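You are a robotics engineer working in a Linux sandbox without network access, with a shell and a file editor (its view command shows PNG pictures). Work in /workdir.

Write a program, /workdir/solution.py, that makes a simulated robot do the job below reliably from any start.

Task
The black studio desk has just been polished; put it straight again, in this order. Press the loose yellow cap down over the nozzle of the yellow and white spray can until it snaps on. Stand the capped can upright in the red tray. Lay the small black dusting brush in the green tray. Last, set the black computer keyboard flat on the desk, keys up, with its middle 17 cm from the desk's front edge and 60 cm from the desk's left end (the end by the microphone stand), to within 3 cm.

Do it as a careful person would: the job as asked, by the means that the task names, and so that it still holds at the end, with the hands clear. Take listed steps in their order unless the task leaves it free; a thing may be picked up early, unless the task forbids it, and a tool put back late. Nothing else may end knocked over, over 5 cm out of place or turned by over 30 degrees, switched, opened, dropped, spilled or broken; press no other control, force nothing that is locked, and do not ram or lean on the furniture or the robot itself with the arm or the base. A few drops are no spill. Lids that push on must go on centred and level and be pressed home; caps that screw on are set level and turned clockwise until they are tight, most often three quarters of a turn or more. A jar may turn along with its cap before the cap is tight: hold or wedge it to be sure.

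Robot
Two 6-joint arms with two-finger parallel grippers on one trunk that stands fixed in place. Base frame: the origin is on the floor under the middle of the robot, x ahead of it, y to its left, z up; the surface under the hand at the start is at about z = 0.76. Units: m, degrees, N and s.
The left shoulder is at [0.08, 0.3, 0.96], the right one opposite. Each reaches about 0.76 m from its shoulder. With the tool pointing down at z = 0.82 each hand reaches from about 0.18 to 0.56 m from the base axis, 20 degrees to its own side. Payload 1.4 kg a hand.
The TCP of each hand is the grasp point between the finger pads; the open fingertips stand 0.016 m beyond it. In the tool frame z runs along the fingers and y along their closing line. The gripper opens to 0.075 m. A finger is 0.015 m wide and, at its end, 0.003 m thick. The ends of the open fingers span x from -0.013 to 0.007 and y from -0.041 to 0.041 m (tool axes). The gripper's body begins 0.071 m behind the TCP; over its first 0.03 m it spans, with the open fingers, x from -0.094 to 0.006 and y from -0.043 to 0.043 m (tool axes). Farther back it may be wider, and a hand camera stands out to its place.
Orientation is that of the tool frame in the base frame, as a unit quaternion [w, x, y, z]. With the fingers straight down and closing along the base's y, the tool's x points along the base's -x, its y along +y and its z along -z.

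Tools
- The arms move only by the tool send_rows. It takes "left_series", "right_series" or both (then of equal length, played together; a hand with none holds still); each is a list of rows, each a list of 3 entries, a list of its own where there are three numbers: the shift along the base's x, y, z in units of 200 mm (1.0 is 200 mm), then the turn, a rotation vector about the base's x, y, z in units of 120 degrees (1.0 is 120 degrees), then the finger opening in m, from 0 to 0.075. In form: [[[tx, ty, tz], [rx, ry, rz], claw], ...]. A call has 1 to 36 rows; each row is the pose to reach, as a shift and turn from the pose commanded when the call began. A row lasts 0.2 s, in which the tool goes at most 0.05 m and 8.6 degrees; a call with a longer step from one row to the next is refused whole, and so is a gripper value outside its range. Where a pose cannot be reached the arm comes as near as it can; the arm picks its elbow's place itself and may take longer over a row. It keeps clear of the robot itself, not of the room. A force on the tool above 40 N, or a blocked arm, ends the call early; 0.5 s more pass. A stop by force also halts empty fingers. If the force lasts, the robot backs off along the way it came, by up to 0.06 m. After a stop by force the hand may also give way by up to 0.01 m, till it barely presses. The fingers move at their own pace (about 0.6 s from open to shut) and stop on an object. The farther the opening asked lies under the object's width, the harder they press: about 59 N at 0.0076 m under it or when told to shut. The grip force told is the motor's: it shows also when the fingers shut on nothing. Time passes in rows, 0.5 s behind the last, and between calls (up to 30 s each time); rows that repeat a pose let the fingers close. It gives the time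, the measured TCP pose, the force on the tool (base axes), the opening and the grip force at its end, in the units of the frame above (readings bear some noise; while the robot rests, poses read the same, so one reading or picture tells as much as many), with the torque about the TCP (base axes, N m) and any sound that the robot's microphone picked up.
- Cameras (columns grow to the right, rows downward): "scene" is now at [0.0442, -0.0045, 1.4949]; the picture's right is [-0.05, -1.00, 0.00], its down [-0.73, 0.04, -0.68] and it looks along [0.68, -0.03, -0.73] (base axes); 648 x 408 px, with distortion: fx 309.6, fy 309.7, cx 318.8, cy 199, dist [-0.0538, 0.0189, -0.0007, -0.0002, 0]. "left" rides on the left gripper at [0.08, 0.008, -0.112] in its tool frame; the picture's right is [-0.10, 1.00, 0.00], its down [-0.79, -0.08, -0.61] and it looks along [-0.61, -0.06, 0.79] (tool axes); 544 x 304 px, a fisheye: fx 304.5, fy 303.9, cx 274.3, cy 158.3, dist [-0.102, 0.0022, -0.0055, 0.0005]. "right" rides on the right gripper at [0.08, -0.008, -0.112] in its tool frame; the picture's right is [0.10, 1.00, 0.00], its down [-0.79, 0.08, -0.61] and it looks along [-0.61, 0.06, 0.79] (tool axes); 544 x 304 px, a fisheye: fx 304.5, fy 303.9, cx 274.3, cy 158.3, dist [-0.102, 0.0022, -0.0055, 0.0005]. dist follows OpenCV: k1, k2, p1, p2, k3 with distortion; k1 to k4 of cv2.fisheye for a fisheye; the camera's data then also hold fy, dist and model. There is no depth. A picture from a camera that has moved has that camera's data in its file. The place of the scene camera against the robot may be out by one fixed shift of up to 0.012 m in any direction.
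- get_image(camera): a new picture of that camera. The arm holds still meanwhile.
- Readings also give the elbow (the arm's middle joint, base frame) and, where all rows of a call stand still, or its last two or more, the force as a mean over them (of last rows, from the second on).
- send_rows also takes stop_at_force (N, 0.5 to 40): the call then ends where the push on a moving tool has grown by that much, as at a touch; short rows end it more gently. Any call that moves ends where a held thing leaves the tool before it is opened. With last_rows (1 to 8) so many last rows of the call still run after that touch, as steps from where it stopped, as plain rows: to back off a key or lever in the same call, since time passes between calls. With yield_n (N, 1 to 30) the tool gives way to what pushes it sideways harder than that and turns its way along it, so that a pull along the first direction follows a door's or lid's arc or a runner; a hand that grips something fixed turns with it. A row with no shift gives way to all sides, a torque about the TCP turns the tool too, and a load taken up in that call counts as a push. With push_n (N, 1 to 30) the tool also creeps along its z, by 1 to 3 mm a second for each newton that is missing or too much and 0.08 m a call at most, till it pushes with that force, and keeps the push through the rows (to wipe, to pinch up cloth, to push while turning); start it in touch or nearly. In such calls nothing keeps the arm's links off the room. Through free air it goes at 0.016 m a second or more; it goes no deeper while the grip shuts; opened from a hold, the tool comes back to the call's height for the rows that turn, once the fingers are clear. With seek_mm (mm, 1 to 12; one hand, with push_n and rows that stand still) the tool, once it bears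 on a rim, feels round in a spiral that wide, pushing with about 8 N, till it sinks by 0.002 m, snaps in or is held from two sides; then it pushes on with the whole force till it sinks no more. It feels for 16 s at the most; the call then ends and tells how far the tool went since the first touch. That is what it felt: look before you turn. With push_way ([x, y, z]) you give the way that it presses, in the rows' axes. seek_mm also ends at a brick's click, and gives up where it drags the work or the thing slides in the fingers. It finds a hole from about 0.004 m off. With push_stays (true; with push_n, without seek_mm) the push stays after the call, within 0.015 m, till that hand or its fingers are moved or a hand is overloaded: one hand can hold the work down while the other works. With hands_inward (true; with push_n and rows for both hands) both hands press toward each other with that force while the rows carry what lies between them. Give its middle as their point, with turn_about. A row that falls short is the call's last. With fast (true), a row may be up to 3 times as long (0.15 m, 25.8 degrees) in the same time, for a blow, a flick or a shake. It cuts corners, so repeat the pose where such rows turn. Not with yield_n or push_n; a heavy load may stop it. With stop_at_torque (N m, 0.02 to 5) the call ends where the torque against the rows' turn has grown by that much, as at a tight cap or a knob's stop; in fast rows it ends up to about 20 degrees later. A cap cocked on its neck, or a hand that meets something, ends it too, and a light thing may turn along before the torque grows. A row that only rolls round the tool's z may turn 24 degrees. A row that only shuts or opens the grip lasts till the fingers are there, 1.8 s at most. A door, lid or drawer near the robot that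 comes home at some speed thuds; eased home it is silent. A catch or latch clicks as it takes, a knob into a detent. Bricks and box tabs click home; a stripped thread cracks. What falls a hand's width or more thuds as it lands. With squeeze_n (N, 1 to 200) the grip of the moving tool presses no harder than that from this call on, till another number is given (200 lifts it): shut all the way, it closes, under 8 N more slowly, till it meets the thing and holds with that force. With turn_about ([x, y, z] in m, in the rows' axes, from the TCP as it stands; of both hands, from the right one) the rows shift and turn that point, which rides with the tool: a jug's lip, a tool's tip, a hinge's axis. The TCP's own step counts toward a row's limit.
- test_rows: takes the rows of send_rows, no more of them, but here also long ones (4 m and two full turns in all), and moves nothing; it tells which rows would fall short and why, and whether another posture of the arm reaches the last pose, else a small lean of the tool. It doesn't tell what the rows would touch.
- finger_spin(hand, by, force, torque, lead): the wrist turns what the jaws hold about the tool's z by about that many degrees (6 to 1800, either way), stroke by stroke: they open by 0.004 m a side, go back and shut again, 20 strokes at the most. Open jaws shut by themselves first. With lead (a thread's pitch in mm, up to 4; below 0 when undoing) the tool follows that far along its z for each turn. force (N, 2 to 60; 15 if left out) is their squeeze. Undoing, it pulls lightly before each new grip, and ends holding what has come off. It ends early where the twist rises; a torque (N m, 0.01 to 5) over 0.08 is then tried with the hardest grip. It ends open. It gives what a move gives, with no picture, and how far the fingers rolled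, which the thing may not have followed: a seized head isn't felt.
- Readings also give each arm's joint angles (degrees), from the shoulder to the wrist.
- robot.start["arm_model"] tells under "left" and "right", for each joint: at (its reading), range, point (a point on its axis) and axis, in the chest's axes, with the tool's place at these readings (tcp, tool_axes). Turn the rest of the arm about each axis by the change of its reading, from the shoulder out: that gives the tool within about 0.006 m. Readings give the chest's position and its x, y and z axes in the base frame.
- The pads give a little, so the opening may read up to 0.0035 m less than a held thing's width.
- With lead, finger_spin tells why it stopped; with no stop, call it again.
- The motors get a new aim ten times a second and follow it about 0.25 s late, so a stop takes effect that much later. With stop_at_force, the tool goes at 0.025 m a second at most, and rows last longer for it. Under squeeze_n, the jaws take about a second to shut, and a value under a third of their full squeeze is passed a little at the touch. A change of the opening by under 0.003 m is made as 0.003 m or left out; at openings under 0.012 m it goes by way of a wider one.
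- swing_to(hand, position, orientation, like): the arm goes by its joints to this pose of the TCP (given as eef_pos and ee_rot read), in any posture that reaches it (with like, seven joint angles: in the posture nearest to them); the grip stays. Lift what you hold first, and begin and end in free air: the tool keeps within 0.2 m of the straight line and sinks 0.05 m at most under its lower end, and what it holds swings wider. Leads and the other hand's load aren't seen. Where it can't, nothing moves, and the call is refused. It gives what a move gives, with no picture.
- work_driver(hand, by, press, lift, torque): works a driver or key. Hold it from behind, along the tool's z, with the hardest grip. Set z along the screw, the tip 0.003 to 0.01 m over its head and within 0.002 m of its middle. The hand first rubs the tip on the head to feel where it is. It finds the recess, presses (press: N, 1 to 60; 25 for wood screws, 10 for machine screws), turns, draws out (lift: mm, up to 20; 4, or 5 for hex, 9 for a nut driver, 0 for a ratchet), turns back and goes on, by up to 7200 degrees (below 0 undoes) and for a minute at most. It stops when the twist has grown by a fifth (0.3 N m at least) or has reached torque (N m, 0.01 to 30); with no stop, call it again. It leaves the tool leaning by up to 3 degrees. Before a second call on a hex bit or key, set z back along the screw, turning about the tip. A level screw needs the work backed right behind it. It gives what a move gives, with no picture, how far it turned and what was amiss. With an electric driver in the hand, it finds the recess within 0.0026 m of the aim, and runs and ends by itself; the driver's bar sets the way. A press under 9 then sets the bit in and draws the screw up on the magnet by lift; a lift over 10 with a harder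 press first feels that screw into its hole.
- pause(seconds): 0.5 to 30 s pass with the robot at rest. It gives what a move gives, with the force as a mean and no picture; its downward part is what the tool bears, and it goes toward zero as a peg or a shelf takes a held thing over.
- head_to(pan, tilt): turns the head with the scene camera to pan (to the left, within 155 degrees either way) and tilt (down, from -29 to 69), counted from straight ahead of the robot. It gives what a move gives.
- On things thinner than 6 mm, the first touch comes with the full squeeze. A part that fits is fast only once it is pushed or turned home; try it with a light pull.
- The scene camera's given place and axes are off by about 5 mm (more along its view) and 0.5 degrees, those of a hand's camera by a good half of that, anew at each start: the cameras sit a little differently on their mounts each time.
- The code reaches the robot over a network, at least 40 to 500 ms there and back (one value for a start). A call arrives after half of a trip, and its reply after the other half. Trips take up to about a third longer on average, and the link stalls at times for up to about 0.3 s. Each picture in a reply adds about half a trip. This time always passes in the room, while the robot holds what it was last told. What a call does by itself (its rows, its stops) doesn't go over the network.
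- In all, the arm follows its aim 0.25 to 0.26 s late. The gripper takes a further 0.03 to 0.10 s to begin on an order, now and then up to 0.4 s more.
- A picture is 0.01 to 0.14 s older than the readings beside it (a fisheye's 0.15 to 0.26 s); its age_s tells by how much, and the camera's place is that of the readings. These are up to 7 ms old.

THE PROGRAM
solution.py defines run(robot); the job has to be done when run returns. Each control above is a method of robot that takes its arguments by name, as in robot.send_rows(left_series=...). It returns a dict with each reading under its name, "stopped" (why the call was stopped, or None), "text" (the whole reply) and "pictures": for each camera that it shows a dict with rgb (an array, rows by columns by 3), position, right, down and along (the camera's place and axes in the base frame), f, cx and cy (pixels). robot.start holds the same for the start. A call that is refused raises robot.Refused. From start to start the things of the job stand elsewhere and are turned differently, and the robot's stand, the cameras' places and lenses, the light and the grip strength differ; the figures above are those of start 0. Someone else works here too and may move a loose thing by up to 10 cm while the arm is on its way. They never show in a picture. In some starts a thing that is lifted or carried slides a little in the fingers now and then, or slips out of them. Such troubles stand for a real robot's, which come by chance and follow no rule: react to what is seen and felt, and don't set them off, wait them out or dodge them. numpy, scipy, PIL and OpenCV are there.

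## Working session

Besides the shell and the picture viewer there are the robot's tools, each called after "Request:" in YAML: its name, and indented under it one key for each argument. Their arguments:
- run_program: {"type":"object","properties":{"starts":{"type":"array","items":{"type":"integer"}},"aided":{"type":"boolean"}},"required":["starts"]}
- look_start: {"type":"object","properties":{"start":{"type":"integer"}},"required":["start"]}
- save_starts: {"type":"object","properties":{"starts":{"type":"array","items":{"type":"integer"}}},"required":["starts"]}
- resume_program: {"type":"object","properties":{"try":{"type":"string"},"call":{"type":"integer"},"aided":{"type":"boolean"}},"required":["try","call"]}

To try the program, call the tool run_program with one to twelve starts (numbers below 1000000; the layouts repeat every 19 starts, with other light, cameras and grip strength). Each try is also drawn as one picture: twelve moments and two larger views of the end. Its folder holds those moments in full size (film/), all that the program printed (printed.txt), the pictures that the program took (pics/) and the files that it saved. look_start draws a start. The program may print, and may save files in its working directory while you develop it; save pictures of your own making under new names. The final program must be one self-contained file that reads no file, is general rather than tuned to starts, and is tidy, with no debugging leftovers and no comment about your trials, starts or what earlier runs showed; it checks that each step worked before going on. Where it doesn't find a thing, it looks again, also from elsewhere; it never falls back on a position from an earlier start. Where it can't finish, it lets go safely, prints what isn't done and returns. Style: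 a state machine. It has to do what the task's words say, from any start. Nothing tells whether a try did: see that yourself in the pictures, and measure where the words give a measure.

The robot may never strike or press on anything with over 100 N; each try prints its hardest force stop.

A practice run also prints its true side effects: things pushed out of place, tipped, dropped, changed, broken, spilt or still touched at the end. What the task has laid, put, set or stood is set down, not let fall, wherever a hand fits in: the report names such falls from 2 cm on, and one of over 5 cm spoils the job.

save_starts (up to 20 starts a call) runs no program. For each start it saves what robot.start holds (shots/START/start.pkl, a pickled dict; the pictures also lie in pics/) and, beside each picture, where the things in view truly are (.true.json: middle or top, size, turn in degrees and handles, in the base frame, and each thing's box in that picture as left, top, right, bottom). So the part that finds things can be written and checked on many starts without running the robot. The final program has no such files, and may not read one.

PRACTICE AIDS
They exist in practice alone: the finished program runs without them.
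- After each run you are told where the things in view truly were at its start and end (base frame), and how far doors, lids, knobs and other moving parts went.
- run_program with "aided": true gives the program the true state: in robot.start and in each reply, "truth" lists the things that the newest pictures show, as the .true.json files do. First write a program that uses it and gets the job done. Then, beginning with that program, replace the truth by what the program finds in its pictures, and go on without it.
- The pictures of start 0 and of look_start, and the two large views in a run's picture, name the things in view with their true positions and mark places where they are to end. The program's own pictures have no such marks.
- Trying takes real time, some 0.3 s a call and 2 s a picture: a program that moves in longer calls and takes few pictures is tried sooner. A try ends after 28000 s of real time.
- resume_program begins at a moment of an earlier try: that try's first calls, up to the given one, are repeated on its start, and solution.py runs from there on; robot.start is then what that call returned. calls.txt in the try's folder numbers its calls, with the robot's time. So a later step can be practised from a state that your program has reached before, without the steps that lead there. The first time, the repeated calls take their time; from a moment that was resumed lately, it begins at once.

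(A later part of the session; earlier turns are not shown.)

```bash
cd /workdir/dev && cat p2_vision.py p4_find.py
```

```text
# ---------------------------------------------------------------- pictures

class Movable:
    """Something whose pose a fit may change: near `prior`, within `spread` (m and radians).
    If it has a `carrier`, both are given in the carrier's frame."""
    carrier = None

    def __init__(self, pose, spread):
        self.pose = self.prior = pose
        self.spread = np.array(spread, float)

    def prior_equations(self, slots):
        """How far it is from its prior, and how that changes as the movers in `slots` move."""
        rows = np.zeros((6, 6 * len(slots)))
        if self.carrier is None:
            rows[:, slots[self]] = np.eye(6)
            return rows, self.pose.minus(self.prior)
        carrier, lever = self.carrier.pose, np.eye(6)
        lever[:3, 3:] = np.cross(np.eye(3), self.pose.p - carrier.p).T
        rows[:, slots[self]] = np.kron(np.eye(2), carrier.R.T)
        rows[:, slots[self.carrier]] = -rows[:, slots[self]] @ lever
        return rows, (carrier.inv() @ self.pose).minus(self.prior)


def spread(xy, z, tilt, yaw):
    return np.r_[xy, xy, z, np.radians([tilt, tilt, yaw])]


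FIXED = np.zeros(6)


def lens_pose(picture):
    axes = np.array([picture["right"], picture["down"], picture["along"]], float).T
    return Pose(picture["position"], Rotation.from_matrix(axes).as_matrix())


class View(Movable):
    """A picture. Its pose is that of the camera's carrier, on which the lens sits at `mount`;
    `told` is where the robot reads that carrier, and `free` is where the picture is of use."""

    def __init__(self, picture, mount=Pose()):
        self.mount = mount
        self.told = lens_pose(picture) @ mount.inv()
        super().__init__(self.told, FIXED)
        self.K = np.array([[picture["f"], 0, picture["cx"]],
                           [0, picture.get("fy", picture["f"]), picture["cy"]], [0, 0, 1.0]])
        self.dist = np.array(picture["dist"], float)
        self.fisheye = picture["model"] == "fisheye"
        self.rgb = np.asarray(picture["rgb"])[..., :3].astype(np.float32)
        self.free = np.zeros(self.rgb.shape[:2], np.float32)
        self.free[2:-2, 2:-2] = 1
        if self.fisheye:
            v, u = np.indices(self.free.shape)
            self.free[np.hypot(u - picture["cx"], v - picture["cy"]) > 0.88 * picture["f"]] = 0
        self.layers = {}

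    @property
    def lens(self):
        return self.pose @ self.mount

    def project(self, points):
        c, d = self.lens.local(points), self.dist
        if self.fisheye:
            r = np.hypot(c[..., 0], c[..., 1]) + 1e-12
            t = np.minimum(np.arctan2(r, c[..., 2]), 1.35)
            t2 = t * t
            k = t * (1 + t2 * (d[0] + t2 * (d[1] + t2 * (d[2] + t2 * d[3])))) / r
            x, y = c[..., 0] * k, c[..., 1] * k
        else:
            depth = np.maximum(c[..., 2], np.hypot(c[..., 0], c[..., 1]) / 1.9 + 1e-9)
            a, b = c[..., 0] / depth, c[..., 1] / depth
            r2 = a * a + b * b
            k = 1 + r2 * (d[0] + r2 * (d[1] + r2 * d[4]))
            x = a * k + 2 * d[2] * a * b + d[3] * (r2 + 2 * a * a)
            y = b * k + d[2] * (r2 + 2 * b * b) + 2 * d[3] * a * b
        return np.stack([self.K[0, 0] * x + self.K[0, 2], self.K[1, 1] * y + self.K[1, 2]], -1)

    def layer(self, name):
        """A one-channel picture in which things of one colour are bright."""
        if name not in self.layers:
            self.layers[name] = np.ascontiguousarray(LAYERS[name](*np.moveaxis(self.rgb, -1, 0)), np.float32)
        return self.layers[name]

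    def paint_hull(self, mask, points, value, margin):
        """Fills the outline of a convex solid, widened by margin pixels."""
        ring = hull_points(points, self.lens.p)
        if ring is None:
            return
        ring = np.concatenate(np.linspace(ring, np.roll(ring, -1, 0), 6, axis=1))
        outline = [np.round(self.project(ring)).astype(np.int32)]
        cv2.fillPoly(mask, outline, value)
        if margin:
            cv2.polylines(mask, outline, True, value, 2 * margin)


def ratio(a, b):
    return 255 * a / (b + 25)


def shade(r, g, b):
    """Brightness on a scale on which equal contrasts are equal steps."""
    return 60 * np.log(0.3 * r + 0.59 * g + 0.11 * b + 8)


def colourful(r, g, b):
    most = np.maximum(np.maximum(r, g), b)
    return ratio(most - np.minimum(np.minimum(r, g), b), most)


def busy(r, g, b):
    picture = shade(r, g, b)
    return cv2.GaussianBlur(np.abs(picture - cv2.GaussianBlur(picture, (0, 0), 1.5)), (0, 0), 2)


def rough(r, g, b):
    picture = cv2.GaussianBlur(shade(r, g, b), (0, 0), 0.8)
    return np.hypot(*np.gradient(picture))


def yellow(r, g, b):
    return np.maximum(np.minimum(r, 1.25 * g) * 0.3 + np.minimum(g, r) * 0.7 - b, 0)


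def gaps_closed(picture, size):
    return cv2.morphologyEx(cv2.GaussianBlur(picture, (0, 0), 0.8), cv2.MORPH_CLOSE, np.ones(size))


LAYERS = {
    "shade": shade,
    "any": lambda r, g, b: cv2.GaussianBlur(35 * np.log(np.dstack([r, g, b]) + 8), (0, 0), 1.0),
    "colourful": colourful,
    "busy": busy,
    "rough": rough,
    "plain": lambda r, g, b: shade(r, g, b) - 1.5 * np.maximum(colourful(r, g, b) - 60, 0),
    "white": lambda r, g, b: np.minimum(np.minimum(r, g), b),
    "pale": lambda r, g, b: np.minimum(r, g),
    "yellow": yellow,
    "warm": lambda r, g, b: gaps_closed(60 * np.log((r + 8) / (b + 8)), (1, 9)),
    "sandy": lambda r, g, b: gaps_closed(yellow(r, g, b), (5, 5)),
    "yellowish": lambda r, g, b: ratio(np.maximum(np.minimum(r, g) - b, 0), np.maximum(r, g)),
    "red": lambda r, g, b: ratio(np.maximum(r - np.maximum(g, b), 0), r + 25),
    "green": lambda r, g, b: ratio(np.maximum(g - 0.75 * r - 0.25 * b, 0), g + 25),
}


def sample(image, pixels):
    """Bilinear values of an image at an array of pixel positions; 0 outside it."""
    flat = np.ascontiguousarray(pixels, np.float32).reshape(-1, 2)
    count = len(flat)
    flat = np.concatenate([flat, np.zeros((-count % 1024, 2), np.float32)]).reshape(-1, 1024, 2)
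    values = cv2.remap(image, flat, None, cv2.INTER_LINEAR) if count else np.zeros((0, 1024) + image.shape[2:])
    return values.reshape((-1,) + image.shape[2:])[:count].reshape(pixels.shape[:-1] + image.shape[2:])


def hull_points(points, eye):
    """The points of a convex solid that form its outline as seen from eye, in order."""
    ahead = unit(points.mean(0) - eye)
    c = (points - eye) @ turn_onto(UP, ahead)
    if c[:, 2].min() < 1e-3:
        return None
    return points[cv2.convexHull((1000 * c[:, :2] / c[:, 2:]).astype(np.float32), returnPoints=False)[:, 0]]


# ---------------------------------------------------------------- edges and fitting

class Edge:
    """Points along an edge of a thing. In the named layer it is brighter, by `contrast` or more,
    on the side away from `outward`. It is not sought farther off than `reach`."""

    def __init__(self, points, tangents, outward, layer, contrast, weight=1.0, reach=0.06):
        self.points = points
        self.tangents = np.broadcast_to(tangents, points.shape)
        self.outward = np.broadcast_to(outward, points.shape)
        self.layer, self.contrast, self.weight, self.reach = layer, contrast, weight, reach

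    def only(self, keep):
        return Edge(self.points[keep], self.tangents[keep], self.outward[keep],
                    self.layer, self.contrast, self.weight, self.reach)

    def in_picture(self, view, pose):
        """The points in the base frame, their pixels and the outward normals there."""
        world = pose.apply(self.points)
        pixels = view.project(world)
        along = unit(view.project(world + 1e-4 * self.tangents @ pose.R.T) - pixels)
        normal = along[:, ::-1] * [1, -1]
        out = view.project(world + 1e-4 * self.outward @ pose.R.T) - pixels
        return world, pixels, normal * np.where((normal * out).sum(1) < 0, -1, 1)[:, None]


def line_edge(a, b, outward, *style, step=0.004, **more):
    a, b = np.array(a, float), np.array(b, float)
    count = max(2, int(np.linalg.norm(b - a) / step))
    return Edge(a + ((np.arange(count) + 0.5) / count)[:, None] * (b - a), unit(b - a), outward, *style, **more)


def arc_edge(radius, z, eye, outward, *style, half=62, **more):
    """The part of a ring round the z axis that faces the eye."""
    angle = np.radians(heading(eye) + np.linspace(-half, half, 17))
    c, s = np.cos(angle), np.sin(angle)
    return Edge(np.c_[radius * c, radius * s, np.full_like(c, z)], np.c_[-s, c, 0 * c], outward, *style, **more)


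def outline_edge(solid, eye, *style, count=80, **more):
    ring = hull_points(solid, eye)
    if ring is None:
        return Edge(np.zeros((0, 3)), UP, UP, *style, **more)
    ring = np.vstack([ring, ring[:1]])
    length = np.r_[0, np.cumsum(np.linalg.norm(np.diff(unit(ring - eye), axis=0), axis=1))]
    at = (np.arange(count) + 0.5) / count * length[-1]
    i = np.searchsorted(length, at) - 1
    part = (at - length[i]) / (length[i + 1] - length[i])
    points = ring[i] + part[:, None] * (ring[i + 1] - ring[i])
    return Edge(points, unit(ring[i + 1] - ring[i]), unit(points - solid.mean(0)), *style, **more)


def unhidden(edge, box, eye):
    """The part of an edge that a box does not hide from the eye."""
    rays = edge.points[:, None] + np.linspace(0.002, 0.05, 17)[:, None] * unit(eye - edge.points)[:, None]
    return edge.only(~((rays > box.min(0)) & (rays < box.max(0))).all(2).any(1))


class Thing(Movable):
    """A shape at a pose, found with some `merit`. After a fit, `seen` holds for each view the
    shares of its edges that were in sight and that lay on edges of the picture."""

    def __init__(self, shape, pose, merit=1.0):
        super().__init__(pose, FIXED)
        self.shape, self.merit = shape, merit
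        self.seen = {}

    def support(self, view):
        return self.seen.get(view, (0.0, 0.0))[1]

    def in_sight(self, view):
        return self.seen.get(view, (0.0, 0.0))[0]


def sight_mask(view, thing, things):
    """Where in the picture neither the robot, nor a nearer thing, nor one of its colour hides this thing."""
    mask, eye = view.free.copy(), view.lens.p
    for other in things:
        if other is not thing and thing.pose.p[2] < other.pose.p[2] + 0.1:
            above = other.pose.p[2] > thing.pose.p[2] + 0.01 or other.shape.height > 3 * thing.shape.height
            margin = other.shape.reach + thing.shape.reach if above else 0.0
            alike = thing.shape.is_round and other.shape.is_round and abs(thing.pose.p[2] - other.pose.p[2]) < 0.1
            for part in other.shape.parts:
                part = other.pose.apply(part)
                nearer = np.hypot(*(part.mean(0) - eye)[:2]) < np.hypot(*(thing.pose.p - eye)[:2]) + min(margin, 0.1)
                if nearer or alike:
                    view.paint_hull(mask, part, 0, 2)
    return mask


def falls(inside, outside):
    """By how much a layer falls from inside to outside; in a layer of colours, by how much it differs."""
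    return inside - outside if inside.ndim == 2 else np.linalg.norm(inside - outside, axis=2)


def best_shift(view, shape, pose, mask, shifts):
    """The shift of a pose at which the shape's edges lie best on the picture's, the shorter
    the better. Returns about how many of their points do so, and the shifted pose."""
    merit = -400 * np.linalg.norm(shifts, axis=1)
    for edge in shape.edges(pose.local(view.lens.p)):
        world, _, normal = edge.in_picture(view, pose)
        pixels = view.project(world + shifts[:, None])
        fall = falls(*(sample(view.layer(edge.layer), pixels + side * normal) for side in (-2, 2)))
        fits = np.where(sample(mask, pixels) > 0.99, np.clip(fall / (5 * edge.contrast), 0, 1), 0.4)
        merit += edge.weight * fits.sum(1)
    return merit.max(), pose.shifted(shifts[merit.argmax()])


def match_edge(view, pose, edge, mask, reach):
    """Seeks each point's edge within reach pixels along its normal."""
    world, pixels, normal = edge.in_picture(view, pose)
    steps = np.arange(-reach - 1.5, reach + 1.75, 0.5)
    line = pixels[:, None] + steps[None, :, None] * normal[:, None]
    values, clear = sample(view.layer(edge.layer), line), sample(mask, line) > 0.99
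    fall, clear = falls(values[:, :-4], values[:, 4:]), clear[:, :-4] & clear[:, 4:]
    peak = (fall[:, 1:-1] >= fall[:, :-2]) & (fall[:, 1:-1] > fall[:, 2:]) & clear[:, 1:-1]
    places = steps[3:-3]
    merit = peak * np.sqrt(np.maximum(fall[:, 1:-1], 0)) * np.exp(-0.5 * (places / (1.2 * reach)) ** 2)
    best, rows = merit.argmax(1), np.arange(len(world))
    before, top, after = fall[rows, best], fall[rows, best + 1], fall[rows, best + 2]
    offset = places[best] + 0.25 * (before - after) / np.minimum(before - 2 * top + after, -1e-6)
    visible = clear[:, clear.shape[1] // 2]
    found = visible & (merit[rows, best] > 0) & (top > edge.contrast)
    strength = np.clip(top / (2.5 * edge.contrast), 0, 1) * found
    return world, pixels, normal, np.where(found, offset, 0.0), strength, visible


def edge_equations(view, thing, things, reach):
    """How a thing's edges miss the picture's, and how that changes as the thing or the view moves.
    Edges are sought within reach m."""
    mask, found, total, in_sight, on_edge = sight_mask(view, thing, things), [], 1e-9, 0, 0
    scale = view.K[0, 0] / np.linalg.norm(thing.pose.apply(thing.shape.high * UP) - view.lens.p)
    for edge in thing.shape.edges(thing.pose.local(view.lens.p)):
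        if not len(edge.points):
            continue
        span = int(np.clip(round(min(reach, edge.reach) * scale), 2, 45))
        world, pixels, normal, offset, strength, visible = match_edge(view, thing.pose, edge, mask, span)
        total, in_sight = total + len(world), in_sight + visible.sum()
        on_edge += ((strength > 0) & (np.abs(offset) < max(1.25, 0.001 * scale))).sum()
        slope = ((view.project(world[:, None] + 1e-4 * np.eye(3)) - pixels[:, None]) * normal[:, None]).sum(2) / 1e-4
        found.append(np.c_[slope, np.cross(world - thing.pose.p, slope), -slope, np.cross(slope, world - view.pose.p),
                           offset, strength * edge.weight, np.full(len(world), span)])
    thing.seen[view] = (in_sight / total, on_edge / max(in_sight, 1))
    return np.concatenate(found or [np.zeros((0, 15))])


def fit(views, things, scenery=(), reaches=(0.016, 0.011, 0.007, 0.004, 0.002, 0.001, 0.001)):
    """Moves the free poses of views and things until the things' edges lie on the pictures'.
    The scenery only hides them."""
    movers = list(views) + list(things)
    slot = {m: slice(6 * i, 6 * i + 6) for i, m in enumerate(movers)}
    spreads = np.concatenate([m.spread for m in movers])
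    free = spreads > 0
    for reach in reaches:
        table = [np.zeros((0, len(spreads) + 3))]
        for view, thing in itertools.product(views, things):
            equations = edge_equations(view, thing, [*things, *scenery], reach)
            rows = np.zeros((len(equations), len(spreads) + 3))
            rows[:, slot[thing]], rows[:, slot[view]], rows[:, -3:] = np.split(equations, [6, 12], axis=1)
            table.append(rows)
        table = np.concatenate(table)
        rows, (offsets, weights, pixels) = table[:, :-3][:, free], table[:, -3:].T
        ties, away = (np.concatenate(parts)[free] for parts in zip(*(m.prior_equations(slot) for m in movers)))
        ties, away, step = ties[:, free] / spreads[free, None], away / spreads[free], np.zeros(free.sum())
        for width in (1.0, 0.5, 0.3, 0.25, 0.25):
            w = weights / (0.7 + 0.25 * pixels) ** 2 / (1 + ((offsets - rows @ step) / (width * pixels)) ** 2) ** 1.5
            step = np.linalg.solve(rows.T @ (rows * w[:, None]) + ties.T @ ties, rows.T @ (w * offsets) - ties.T @ away)
        delta = np.zeros(len(spreads))
        delta[free] = step
        for m in movers:
            m.pose = m.pose.nudged(delta[slot[m]])


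# ---------------------------------------------------------------- searching a picture

class Match:
    """How like a shape the picture is at a pose (0 to 1), and what share of it is in sight."""

    def __init__(self, pose, likeness, in_sight):
        self.pose, self.likeness, self.in_sight = pose, float(likeness), float(in_sight)
        self.merit = self.likeness * min(1.0, 0.6 + self.in_sight)


def is_hollow(view, end):
    """Whether this end of the cap, with z outward, is the open one. Where it borders on the flank,
    the thin rim falls sharply into the dark inside, while the closed end's corner fades softly."""
    ways = np.array([level(heading(end.local(view.lens.p)) + off) for off in np.linspace(-55, 55, 15)])
    spokes = np.arange(0.018, 0.0375, 0.0005)[:, None, None] * ways
    shades = sample(view.layer("shade"), view.project(end.apply(spokes)))
    return bool(np.median((shades[3:] - shades[:-3]).max(0) / (np.ptp(shades, axis=0) + 3)) > 0.37)


def search(view, shape, mask, middle, reach, yaws):
    """The best match among upright poses within reach (along x and y) of the middle."""
    reach = np.broadcast_to(reach, 2)
    tiles = np.ceil(reach / max(0.09, np.ptp(shape.solid[:, 1]))).astype(int)
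    x, y = [(np.arange(n) * 2 + 1 - n) * r / n for n, r in zip(tiles, reach)]
    return max((search_tile(view, shape, mask, middle + offset, reach / tiles, yaws) for offset in lattice(x, y, 0)),
               key=lambda match: match.merit)


def search_tile(view, shape, mask, middle, reach, yaws):
    step, eye = shape.step, view.lens.p - middle
    nx, ny = np.ceil(reach / step).astype(int)
    rim = int((shape.reach + 0.03) / step)
    ground = np.stack(np.meshgrid(np.arange(-nx - rim, nx + rim + 1), np.arange(-ny - rim, ny + rim + 1), [0],
                                  indexing="ij"), -1)[:, :, 0] * step + middle
    plans = {}

    def read(layer, point):
        """The layer, and whether it is in sight, where this point lies at each of the poses."""
        key = (layer, round(point[2], 4))
        if key not in plans:
            pixels = view.project(ground + point[2] * UP)
            plans[key] = sample(view.layer(layer), pixels), (sample(mask, pixels) > 0.99).astype(np.float32)
        i, j = np.round(point[:2] / step).astype(int) + rim
        return [plan[i:i + 2 * nx + 1, j:j + 2 * ny + 1] for plan in plans[key]]

    best = (-1.0, None)
    for yaw in [heading(eye)] if shape.is_round else yaws:
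        axes, likeness, in_sight = about_z(yaw), 1.0, 0.0
        marks = shape.marks_from(eye @ axes)
        for mark in marks:
            total = seen = 0.0
            for k, point in enumerate(mark.points @ axes.T):
                value, clear = read(mark.layer, point)
                if mark.against is not None:
                    other, also = read(mark.layer, axes @ mark.against[k])
                    value, clear = value - other, clear * also
                total = total + clear * np.clip((value - mark.none) / (mark.full - mark.none), 0, 1)
                seen = seen + clear
            doubt = 0.25 * (len(mark.points) - seen)
            likeness = likeness * (0.03 + 0.97 * (total + 0.7 * doubt) / (seen + doubt))
            in_sight = in_sight + seen / len(mark.points) / len(marks)
        likeness = likeness ** (1 / len(marks))
        merit = cv2.GaussianBlur(likeness * np.minimum(1, 0.6 + in_sight), (0, 0), 0.6)
        i, j = np.unravel_index(merit.argmax(), merit.shape)
        if merit[i, j] > best[0]:
            best = (merit[i, j], Match(Pose(ground[i + rim, j + rim], axes), likeness[i, j], in_sight[i, j]))
    return best[1]
```

```bash
cd /workdir/dev && cat p5_body.py p6_room.py p7_arm.py
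```

```text
# ---------------------------------------------------------------- the robot's own shape

FINGER = [(0.016, -0.013, 0.003), (-0.012, -0.026, 0.008), (-0.031, -0.046, 0.014),
          (-0.050, -0.094, 0.023), (-0.071, -0.094, 0.025)]  # sections: z, least x, thickness
PALM = block((-0.094, 0.009), (-0.045, 0.045), (-0.101, -0.061))
ROLL_MOTOR = block((-0.075, -0.013), (-0.031, 0.031), (-0.2, -0.101))
BRACKET = block((-0.013, 0.07), (-0.014, 0.014), (-0.136, -0.118))
HAND_CAMERA = block((0.066, 0.102), (-0.024, 0.024), (-0.138, -0.1))
WRIST_CENTRE = np.array([-0.044, 0.0, -0.166])  # in the tool's frame
WRIST = [block((-0.091, -0.031), (-0.031, 0.031), (-0.07, 0.031)),  # in the wrist's frame: its motor
         block((-0.036, 0.036), (-0.045, 0.045), (-0.114, -0.04))]  # and its hinge
WRIST_SKIN = np.vstack([skin(solid) for solid in WRIST])


def finger_solids(opening):
    sections = [block((x, 0.007), (opening / 2, opening / 2 + thick), (z,)) for z, x, thick in FINGER]
    return [np.vstack(pair) * [1, side, 1] for side in (-1, 1) for pair in zip(sections, sections[1:])]


def hand_solids(opening):
    return finger_solids(opening) + [PALM, ROLL_MOTOR, BRACKET, HAND_CAMERA]


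@functools.lru_cache(maxsize=None)
def hand_skin(opening):
    return np.vstack([skin(solid) for solid in hand_solids(opening)])


def link_solids(joints):
    """Hulls round an arm's links, from the places of its joints."""
    ball = lathe([(0.035, -0.055), (0.065, 0.0), (0.035, 0.055)], 8)
    lifted = [0.6 * joints[2] + 0.4 * joints[3] + 0.045 * UP + ball]
    return ([np.vstack([a + ball, b + ball]) for a, b in zip(joints[:2], joints[1:3])]
            + [np.vstack([joints[2] + ball, joints[3] + 0.75 * ball] + lifted),
               np.vstack([joints[3] + 0.7 * ball, joints[4] + 0.7 * ball])])


# ---------------------------------------------------------------- what is known of the room

EQUIPMENT = [Shape(block((0.39, 0.9), (-2.0, 0.3), (0, 0.8))),  # in the desk's frame: the shelf,
             Shape(block((0.22, 0.9), (-2.0, -1.35), (0, 0.21))),  # the instruments on the right,
             Shape(block((-0.1, 0.9), (0.03, 0.5), (-0.7, 0.8)))]  # the microphone stand
STAND = Shape(block((-0.3, 0.158), (-0.43, 0.43), (0, 0.857)))  # what the robot keeps free round its stand
LEVEL_SHIFTS = lattice(np.arange(-12, 13), np.arange(-12, 13), 0) * 0.001  # by which the brush is sought,
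SLIDES = lattice(np.arange(-4, 5), np.arange(-4, 5), np.arange(-18, 5)) * 0.0015  # and a thing in the fingers


class Trouble(Exception):
    """A step did not go as it should."""


class Room:
    """The desk and the job's things, by name, where the pictures last showed them."""

    def __init__(self):
        self.things, self.earlier = {}, {}

    def forget(self):
        self.earlier.update(self.things)
        self.things = {}

    def __getitem__(self, name):
        if name not in self.things:
            raise Trouble(f"the {name} is not to be seen")
        return self.things[name]

    def __contains__(self, name):
        return name in self.things

    @property
    def small(self):
        return [name for name in self.things if name not in ("desk", "keyboard")]

    def match(self, name, shape, views, middle, reach, turn_range=90.0):
        """Searches the pictures, less the other things, for an upright shape within reach and
        turn_range of the pose `middle`; returns what is most like it."""
        yaws, matches = middle.yaw + np.arange(-turn_range, turn_range, shape.yaw_step), []
        beside_trays = shape.is_black and middle.p[2] < DESK_Z + Tray.floor / 2
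        others = [thing for other, thing in self.things.items() if other != name]
        for view in views:
            mask = view.free.copy()
            for other in others:
                for part in other.shape.parts if beside_trays or not isinstance(other.shape, Tray) else ():
                    view.paint_hull(mask, other.pose.apply(part), 0, 1)
            matches.append(search(view, shape, mask, middle.p, reach, yaws))
        best = max(matches, key=lambda match: match.merit)
        return Thing(shape, best.pose, best.merit)

    def keep(self, name, *matches):
        """Takes the best of the matches for the thing, or forgets it if none is good enough."""
        self.things.pop(name, None)
        best = max(matches, key=lambda thing: thing.merit)
        if best.merit >= best.shape.sure:
            self.things[name] = best
        return name in self

    def find(self, name, *how):
        return self.keep(name, self.match(name, *how))

    def find_tray(self, name, shape, views, *area):
        """Partly hidden, a tray may fit two ways round: then it counts as turned as it was before."""
        best = self.match(name, shape, views, *area)
        if name in self.earlier:
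            as_before = self.match(name, shape, views, self.earlier[name].pose, 0.012, 10.0)
            best = as_before if as_before.merit > max(best.merit - 0.05, shape.sure) else best
        self.keep(name, best)

    def pick_by_outline(self, name, view, guesses, play):
        """Fits each guess, a shape and a rough pose, to a near view, and takes the best for the thing."""
        del self.things[name]
        others, view.spread, options = list(self.things.values()), FIXED, []
        for shape, pose in guesses:
            thing = Thing(shape, pose)
            _, thing.pose = best_shift(view, shape, pose, sight_mask(view, thing, others), LEVEL_SHIFTS)
            thing.prior, thing.spread = thing.pose, play
            fit([view], [thing], others)
            options.append(thing)
        self.things[name] = max(options, key=lambda thing: thing.in_sight(view) * (thing.support(view) - 0.5))
        return self[name]

    def tell_how_brush_lies(self, view):
        """From a near view of a fallen brush's tufts, finds where its stock is."""
        tufts = self["brush"].pose
        guesses = [(shape, tufts @ Pose([0, -shape.tufts[:, 1].mean(), 0])) for shape in FALLEN_BRUSHES.values()]
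        self.pick_by_outline("brush", view, guesses, spread(0.003, 0.0, 0.0, 4.0))

    def tell_how_cap_lies(self, view):
        """From a near view, finds whether a fallen cap stands or lies, and which way round."""
        place = self["cap"].pose
        guesses = [(CAP_ON_HEAD, place)] + [(CAP_ON_SIDE, Pose(place.p, about_z(yaw))) for yaw in range(0, 180, 20)]
        cap = self.pick_by_outline("cap", view, guesses, spread(0.008, 0.006, 0.0, 10.0))
        if cap.shape is CAP_ON_SIDE:
            facing = cap.pose @ Pose(R=about_z(180 * (cap.pose.local(view.lens.p)[0] < 0)))
            end = facing @ Pose([Cap.height / 2, 0, Cap.radius], turn([0, np.pi / 2, 0]))
            cap.pose = facing @ Pose(R=about_z(180 * is_hollow(view, end)))
        elif not is_hollow(view, cap.pose.shifted(Cap.height * UP)):
            cap.shape = Cap()
        cap.pose.p[2] = DESK_Z

    def line_up(self, view):
        """Brings a hand's picture of unknown error roughly onto the coloured things."""
        coloured = [Thing(thing.shape, thing.pose) for thing in self.things.values() if not thing.shape.is_black]
        fit([view], coloured, reaches=(0.045, 0.032, 0.022, 0.015, 0.01, 0.006))

    def follow_slide(self, name, view):
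        """Where a held thing's edges show plainly that it has slid or swung in the fingers, follows it."""
        thing = self[name]
        mask = sight_mask(view, thing, self.things.values())
        stayed, _ = best_shift(view, thing.shape, thing.pose, mask, SLIDES[np.abs(SLIDES).max(1) < 0.004])
        options = [(stayed + 8, thing.pose)]
        for pitch in (-14, -7, 0, 7, 14):
            swung = view.pose @ Pose(R=turn([0, np.radians(pitch), 0])) @ view.pose.inv() @ thing.pose
            merit, pose = best_shift(view, thing.shape, swung, mask, SLIDES)
            options.append((merit - 0.4 * abs(pitch), pose))
        _, thing.pose = max(options, key=lambda option: option[0])

    def refine(self, views, names, held=None, loose=0.0015):
        """Fits the cameras and the named things to the pictures. What is held rides with the last view."""
        for name in names:
            thing = self[name]
            thing.seen, thing.carrier = {}, views[-1] if name == held else None
            if thing.carrier:
                thing.prior, thing.spread = thing.carrier.pose.inv() @ thing.pose, thing.shape.play
            else:
                yaw = 0.0 if thing.shape.is_round else min(4.0, np.degrees(0.7 * loose / thing.shape.reach))
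                thing.prior, thing.spread = thing.pose, spread(loose, 0.0, 0.0, yaw)
            if isinstance(thing.shape, Brush) and np.linalg.norm(views[-1].lens.p - thing.pose.p) < Brush.near:
                mask = sight_mask(views[-1], thing, self.things.values())
                _, thing.pose = best_shift(views[-1], thing.shape, thing.pose, mask, LEVEL_SHIFTS)
        fit(views, [self[name] for name in names], [thing for name, thing in self.things.items() if name not in names])

    def shows(self, name, views):
        """Whether the pictures of the last fit show the thing where it is thought to be."""
        thing = self[name]
        return any(thing.in_sight(view) > 0.25 and thing.support(view) > thing.shape.enough for view in views)

    def lacks(self, name, views):
        """Whether they show its place plainly, and empty."""
        thing = self[name]
        return not self.shows(name, views) and any(thing.in_sight(view) > 0.8 and thing.support(view) < 0.4
                                                   for view in views)

    def clearance(self, points, ignore=()):
        """How far the points keep from the job's things, the desk's equipment and the robot's stand."""
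        nearest = STAND.distance(points).min()
        for name, thing in self.things.items():
            for shape in () if name in ignore else EQUIPMENT if name == "desk" else [thing.shape]:
                nearest = min(nearest, shape.distance(thing.pose.local(points)).min())
        return float(nearest)


# ---------------------------------------------------------------- the robot

STIFFNESS = np.array([80.0, 80.0, 80.0, 10.0, 10.0, 10.0])  # of the joints, N m per radian
FRICTION = np.array([0.1, 0.48, 0.33, 0.2, 0.14, 0.15])  # degrees by which the joints trail, as a first guess
MOST_DRIFT = np.array([1.5, 3.0, 3.0, 3.0, 2.0, 2.0])  # degrees that may be made up for in free air
OPEN = 0.075


class Link:
    """The robot's controls and its newest readings."""

    def __init__(self, robot):
        self.robot = robot
        self.readings = robot.start
        self.heard_snap = False

    def call(self, control, **arguments):
        try:
            reply = getattr(self.robot, control)(**arguments)
        except self.robot.Refused as refusal:
            raise Trouble(f"{control} was refused: {refusal}") from refusal
        if "left_eef_pos" in reply:
            self.readings = reply
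        self.heard_snap |= any(row.startswith("heard") and "snap" in row for row in reply["text"].splitlines())
        return reply

    def picture(self, camera):
        return self.call("get_image", camera=camera)["pictures"][camera]


class Arm:
    """One arm. Poses are true ones: `error` leads from the tool as read to the tool as seen.
    The joints are soft, so commands lead the wanted angles by `drift`, by the friction in each
    joint's `way`, and by what it takes to exert `force`."""

    def __init__(self, link, side):
        start = link.readings
        self.link, self.side = link, side
        self.kinematics = Kinematics(start["arm_model"][side], np.array(start["chest position"]))
        self.base = self.kinematics.points[0] * [1, 1, 0]
        self.mount = self.reading.inv() @ lens_pose(start["pictures"][side])
        self.error, self.usual_error = Pose(), None
        self.command = self.aim = self.reading
        self.claw = OPEN
        self.drift, self.way, self.force = np.zeros(6), np.zeros(6), np.zeros(3)
        self.friction = FRICTION.copy()

    def read(self, name):
        return self.link.readings[f"{self.side}_{name}"]

    @property
    def reading(self):
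        w, x, y, z = self.read("ee_rot")
        return Pose(self.read("eef_pos"), Rotation.from_quat([x, y, z, w]).as_matrix())

    @property
    def pose(self):
        return self.reading @ self.error

    @property
    def joints(self):
        return np.array(self.read("joint angles"))[self.kinematics.keep]

    @property
    def width(self):
        return self.read("grip_width")

    def solve(self, pose, near=None):
        return self.kinematics.inverse(pose @ self.error.inv(), near)

    def slack(self, pose):
        """Degrees that the tightest joint has left at the pose, before its end, a stretched
        elbow or the hand's camera meeting the upper arm; negative if out of reach."""
        q = self.solve(pose)
        if q is None:
            return -1.0
        low, high = self.kinematics.range.T
        gap = off_segment(pose.apply(HAND_CAMERA), *self.kinematics.forward(q)[1][1:3]) - 0.055
        return float(min((q - low).min(), (high - q).min(), (q[2] - 12) / 2, 168 - q[2], np.degrees(gap / 0.15)))

    def raised(self, pose, z, drawn_in=0.0):
        """The pose at no less than this height, drawn toward the arm's base till it is in reach."""
        pose, inward = pose.shifted(max(z - pose.p[2], 0.0) * UP), -level(self.bearing(pose.p))
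        spare = max(np.hypot(*(pose.p - self.base)[:2]) - 0.26, 0.0)
        for shift in np.arange(min(drawn_in, spare), spare, 0.015):
            if self.slack(pose.shifted(shift * inward)) > 2:
                return pose.shifted(shift * inward)
        return pose.shifted(spare * inward)

    def eased(self, pose, share):
        """The pose turned by this share of the way to fingers down, where the wrist has most slack."""
        return pose.nudged(share * Pose(pose.p, tool_axes(self.bearing(pose.p), 15)).minus(pose))

    def polar(self, bearing, radius, z, pitch=0.0):
        return Pose(self.base + radius * level(bearing) + z * UP, tool_axes(bearing, pitch))

    def bearing(self, point):
        return heading(point - self.base)

    def wrist(self, pose):
        """The wrist's frame with the tool at this pose. It hinges in the arm's upright plane."""
        centre = pose.apply(WRIST_CENTRE)
        hinge = level(self.bearing(centre) + 90)
        x = unit(np.cross(hinge, pose.R[:, 2]))
        return Pose(centre, np.c_[x, hinge, np.cross(x, hinge)])

    def sweep(self, start, goal, step=7.0):
        """Poses on the way between two poses that is straight in the joints; None if there is none."""
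        a, b = self.solve(start), self.solve(goal)
        if a is None or b is None:
            return None
        count = int(np.abs(b - a).max() / step) + 1
        return [self.kinematics.forward(q)[0] @ self.error for q in np.linspace(a, b, count + 1)[1:-1]] + [goal]

    def give(self, jacobian, force):
        """The angles by which the joints give while the tool exerts this force."""
        return np.degrees(jacobian[:3].T @ force / STIFFNESS)

    def commands(self, poses, force):
        """What to command so that the tool passes the poses while its force changes to `force`."""
        q, commands = self.joints, []
        for pose, exerted in zip(poses, np.linspace(self.force, force, len(poses) + 1)[1:]):
            wanted = self.solve(pose, q)
            if wanted is None:
                raise Trouble(f"the {self.side} arm cannot reach")
            self.way = np.where(np.abs(wanted - q) > 0.07, np.sign(wanted - q), self.way)
            q = wanted
            tool, _, jacobian = self.kinematics.forward(q)
            lead = self.drift + self.way * self.friction + self.give(jacobian, exerted)
            commands.append((pose @ self.error.inv()).nudged(self.kinematics.forward(q + lead)[0].minus(tool)))
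        return commands

    def rows(self, commands):
        rows, spin = [], np.zeros(3)
        for command in commands:
            shift, nearest = np.split(command.minus(self.command), 2)
            other_way = nearest - 2 * np.pi * unit(nearest)
            spin = other_way if np.linalg.norm(other_way - spin) < np.linalg.norm(nearest - spin) else nearest
            rows.append([(shift / 0.2).tolist(), (np.degrees(spin) / 120).tolist(), self.claw])
        return {self.side + "_series": rows}

    def can_follow(self, poses):
        """Asks the robot, which knows its own body, whether the poses are in reach."""
        poses = poses[::-(len(poses) // 36 + 1)][::-1]
        try:
            reply = self.link.call("test_rows", **self.rows([pose @ self.error.inv() for pose in poses]))
        except Trouble:
            return False
        return "fall short" not in reply["text"]

    def send(self, commands, **options):
        """Plays commands, in steps that a row can take."""
        steps = []
        for command in commands:
            steps += line(steps[-1] if steps else self.command, command, 0.048, 8.3)
        for first in range(0, len(steps), 36):
            batch = steps[first:first + 36]
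            reply = self.link.call("send_rows", **self.rows(batch), **options)
            self.command = batch[-1]
            if reply["stopped"] or "out of reach" in reply["text"]:
                self.link.call("pause", seconds=1.0)
                self.command = self.reading
            elif "leant on" not in reply["text"]:
                continue
            self.aim, self.drift, self.force = self.pose, np.zeros(6), np.zeros(3)
            raise Trouble(f"the {self.side} arm was hindered: {reply['stopped'] or 'by its reach or by a touch'}")

    def follow(self, poses, force=None, free=True):
        """Moves through the poses. In free air, what is missed at the end is made up for from then on."""
        force = self.force if force is None else np.array(force, float)
        way, joints = self.way, self.joints
        commands = self.commands(poses, force)
        self.aim, self.force = poses[-1], force
        self.send(commands + commands[-1:])
        if free:
            short = self.in_joints(self.missed)
            turned_back = (way * self.way < 0) & (np.abs(self.joints - joints).max() < 5)
            friction = np.clip(self.friction + 0.4 * short * self.way * turned_back, 0.5 * FRICTION, 1.7 * FRICTION)
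            drift = self.drift + 0.9 * short - (friction - self.friction) * self.way
            self.drift, self.friction = np.clip(drift, -MOST_DRIFT, MOST_DRIFT), friction

    @property
    def missed(self):
        return self.aim.minus(self.pose)

    @property
    def strain(self):
        """Degrees by which the wrist is bent away from its command."""
        return float(np.degrees(np.linalg.norm(self.command.minus(self.reading)[3:])))

    def in_joints(self, delta):
        jacobian = self.kinematics.forward(self.joints)[2]
        return np.degrees(np.linalg.solve(jacobian.T @ jacobian + 1e-5 * np.eye(6), jacobian.T @ delta))

    def move(self, goal, step=0.025, **how):
        self.follow(line(self.aim, goal, step), **how)

    def settle(self, goal, within=0.0015, step=0.02, force=None):
        """Moves to the goal in free air, and on until the readings show it there."""
        drifts = []
        for _ in range(5):
            drifts.append(self.drift)
            self.move(goal, step, force=force)
            if np.linalg.norm(self.missed * [1, 1, 0.6, 0.1, 0.1, 0.1]) < within:
                return
            if self.missed[2] < -0.014:
                break
        if np.linalg.norm(self.missed[:3]) > 0.006:
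            self.aim, self.drift = self.pose, drifts[0]
            raise Trouble(f"the {self.side} hand is held up")
        if np.abs(self.drift - drifts[1]).max() > 1.0:  # what no lead makes up for is a touch, not drift
            self.drift = drifts[1]

    def bear_on(self, way, sticks=False):
        """In touch with something: returns the force along `way` that would undo the present lag,
        and makes up for the part of the miss that this force does not explain. Where the touch
        sticks, a small miss to the side is let be, as making up for it would only press sideways."""
        jacobian = self.kinematics.forward(self.joints)[2]
        per_newton = jacobian @ np.radians(self.give(jacobian, way))
        lacking = (self.missed[:3] @ way) / (per_newton[:3] @ way)
        unexplained = self.missed - lacking * per_newton
        if sticks:
            aside = self.missed[:3] - (self.missed[:3] @ way) * way
            unexplained[:3] = aside - np.clip(aside, -0.0015, 0.0015)
        self.drift = self.drift + 0.6 * self.in_joints(unexplained)
        return lacking

    def grip(self, opening, rows=5, **options):
        self.claw = opening
        self.send([self.command] * rows, **options)

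    def view(self):
        """A picture of the hand's camera, placed by what is known of the hand's error."""
        view = View(self.link.picture(self.side), self.mount)
        view.pose = view.told @ self.error
        view.prior = view.told @ (self.usual_error or Pose())
        view.spread = spread(0.004, 0.003, 1.2, 1.2) if self.usual_error else spread(0.005, 0.005, 4.0, 4.0)
        for solid in finger_solids(self.width) + [PALM]:
            view.paint_hull(view.free, view.pose.apply(solid), 0, 6)
        return view

    def learn(self, view):
        error = view.told.inv() @ view.pose
        self.aim, self.error = self.aim @ self.error.inv() @ error, error
        usual = self.usual_error or error
        self.usual_error = usual.nudged(0.25 * error.minus(usual))

    def solids(self):
        return ([self.pose.apply(solid) for solid in hand_solids(self.width)]
                + [self.wrist(self.pose).apply(solid) for solid in WRIST]
                + link_solids(self.kinematics.forward(self.joints)[1]))


class Head:
    """The scene camera. For each direction, `errors` lead from its pose as told to its pose as fitted."""

    def __init__(self, link, arms):
        self.link, self.arms = link, arms
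        self.errors, self.direction = {}, None

    def view(self, direction):
        if direction != self.direction:
            self.link.call("head_to", pan=direction[0], tilt=direction[1])
            self.direction = direction
        view = View(self.link.picture("scene"))
        view.pose = view.prior = view.told @ self.errors.get(direction, Pose())
        view.spread = spread(0.002, 0.002, 0.15, 0.15) if direction in self.errors else spread(0.012, 0.008, 0.7, 0.6)
        for arm in self.arms:
            for solid in arm.solids():
                view.paint_hull(view.free, solid, 0, 3)
        return view

    def learn(self, view):
        self.errors[self.direction] = view.told.inv() @ view.pose


def line(start, goal, step=0.025, turn_step=6.0):
    """Poses on the straight way from the start, which is left out, to the goal."""
    delta = goal.minus(start)
    count = int(max(np.linalg.norm(delta[:3]) / step, np.degrees(np.linalg.norm(delta[3:])) / turn_step)) + 1
    return [start.nudged(delta * k / count) for k in range(1, count + 1)]
```

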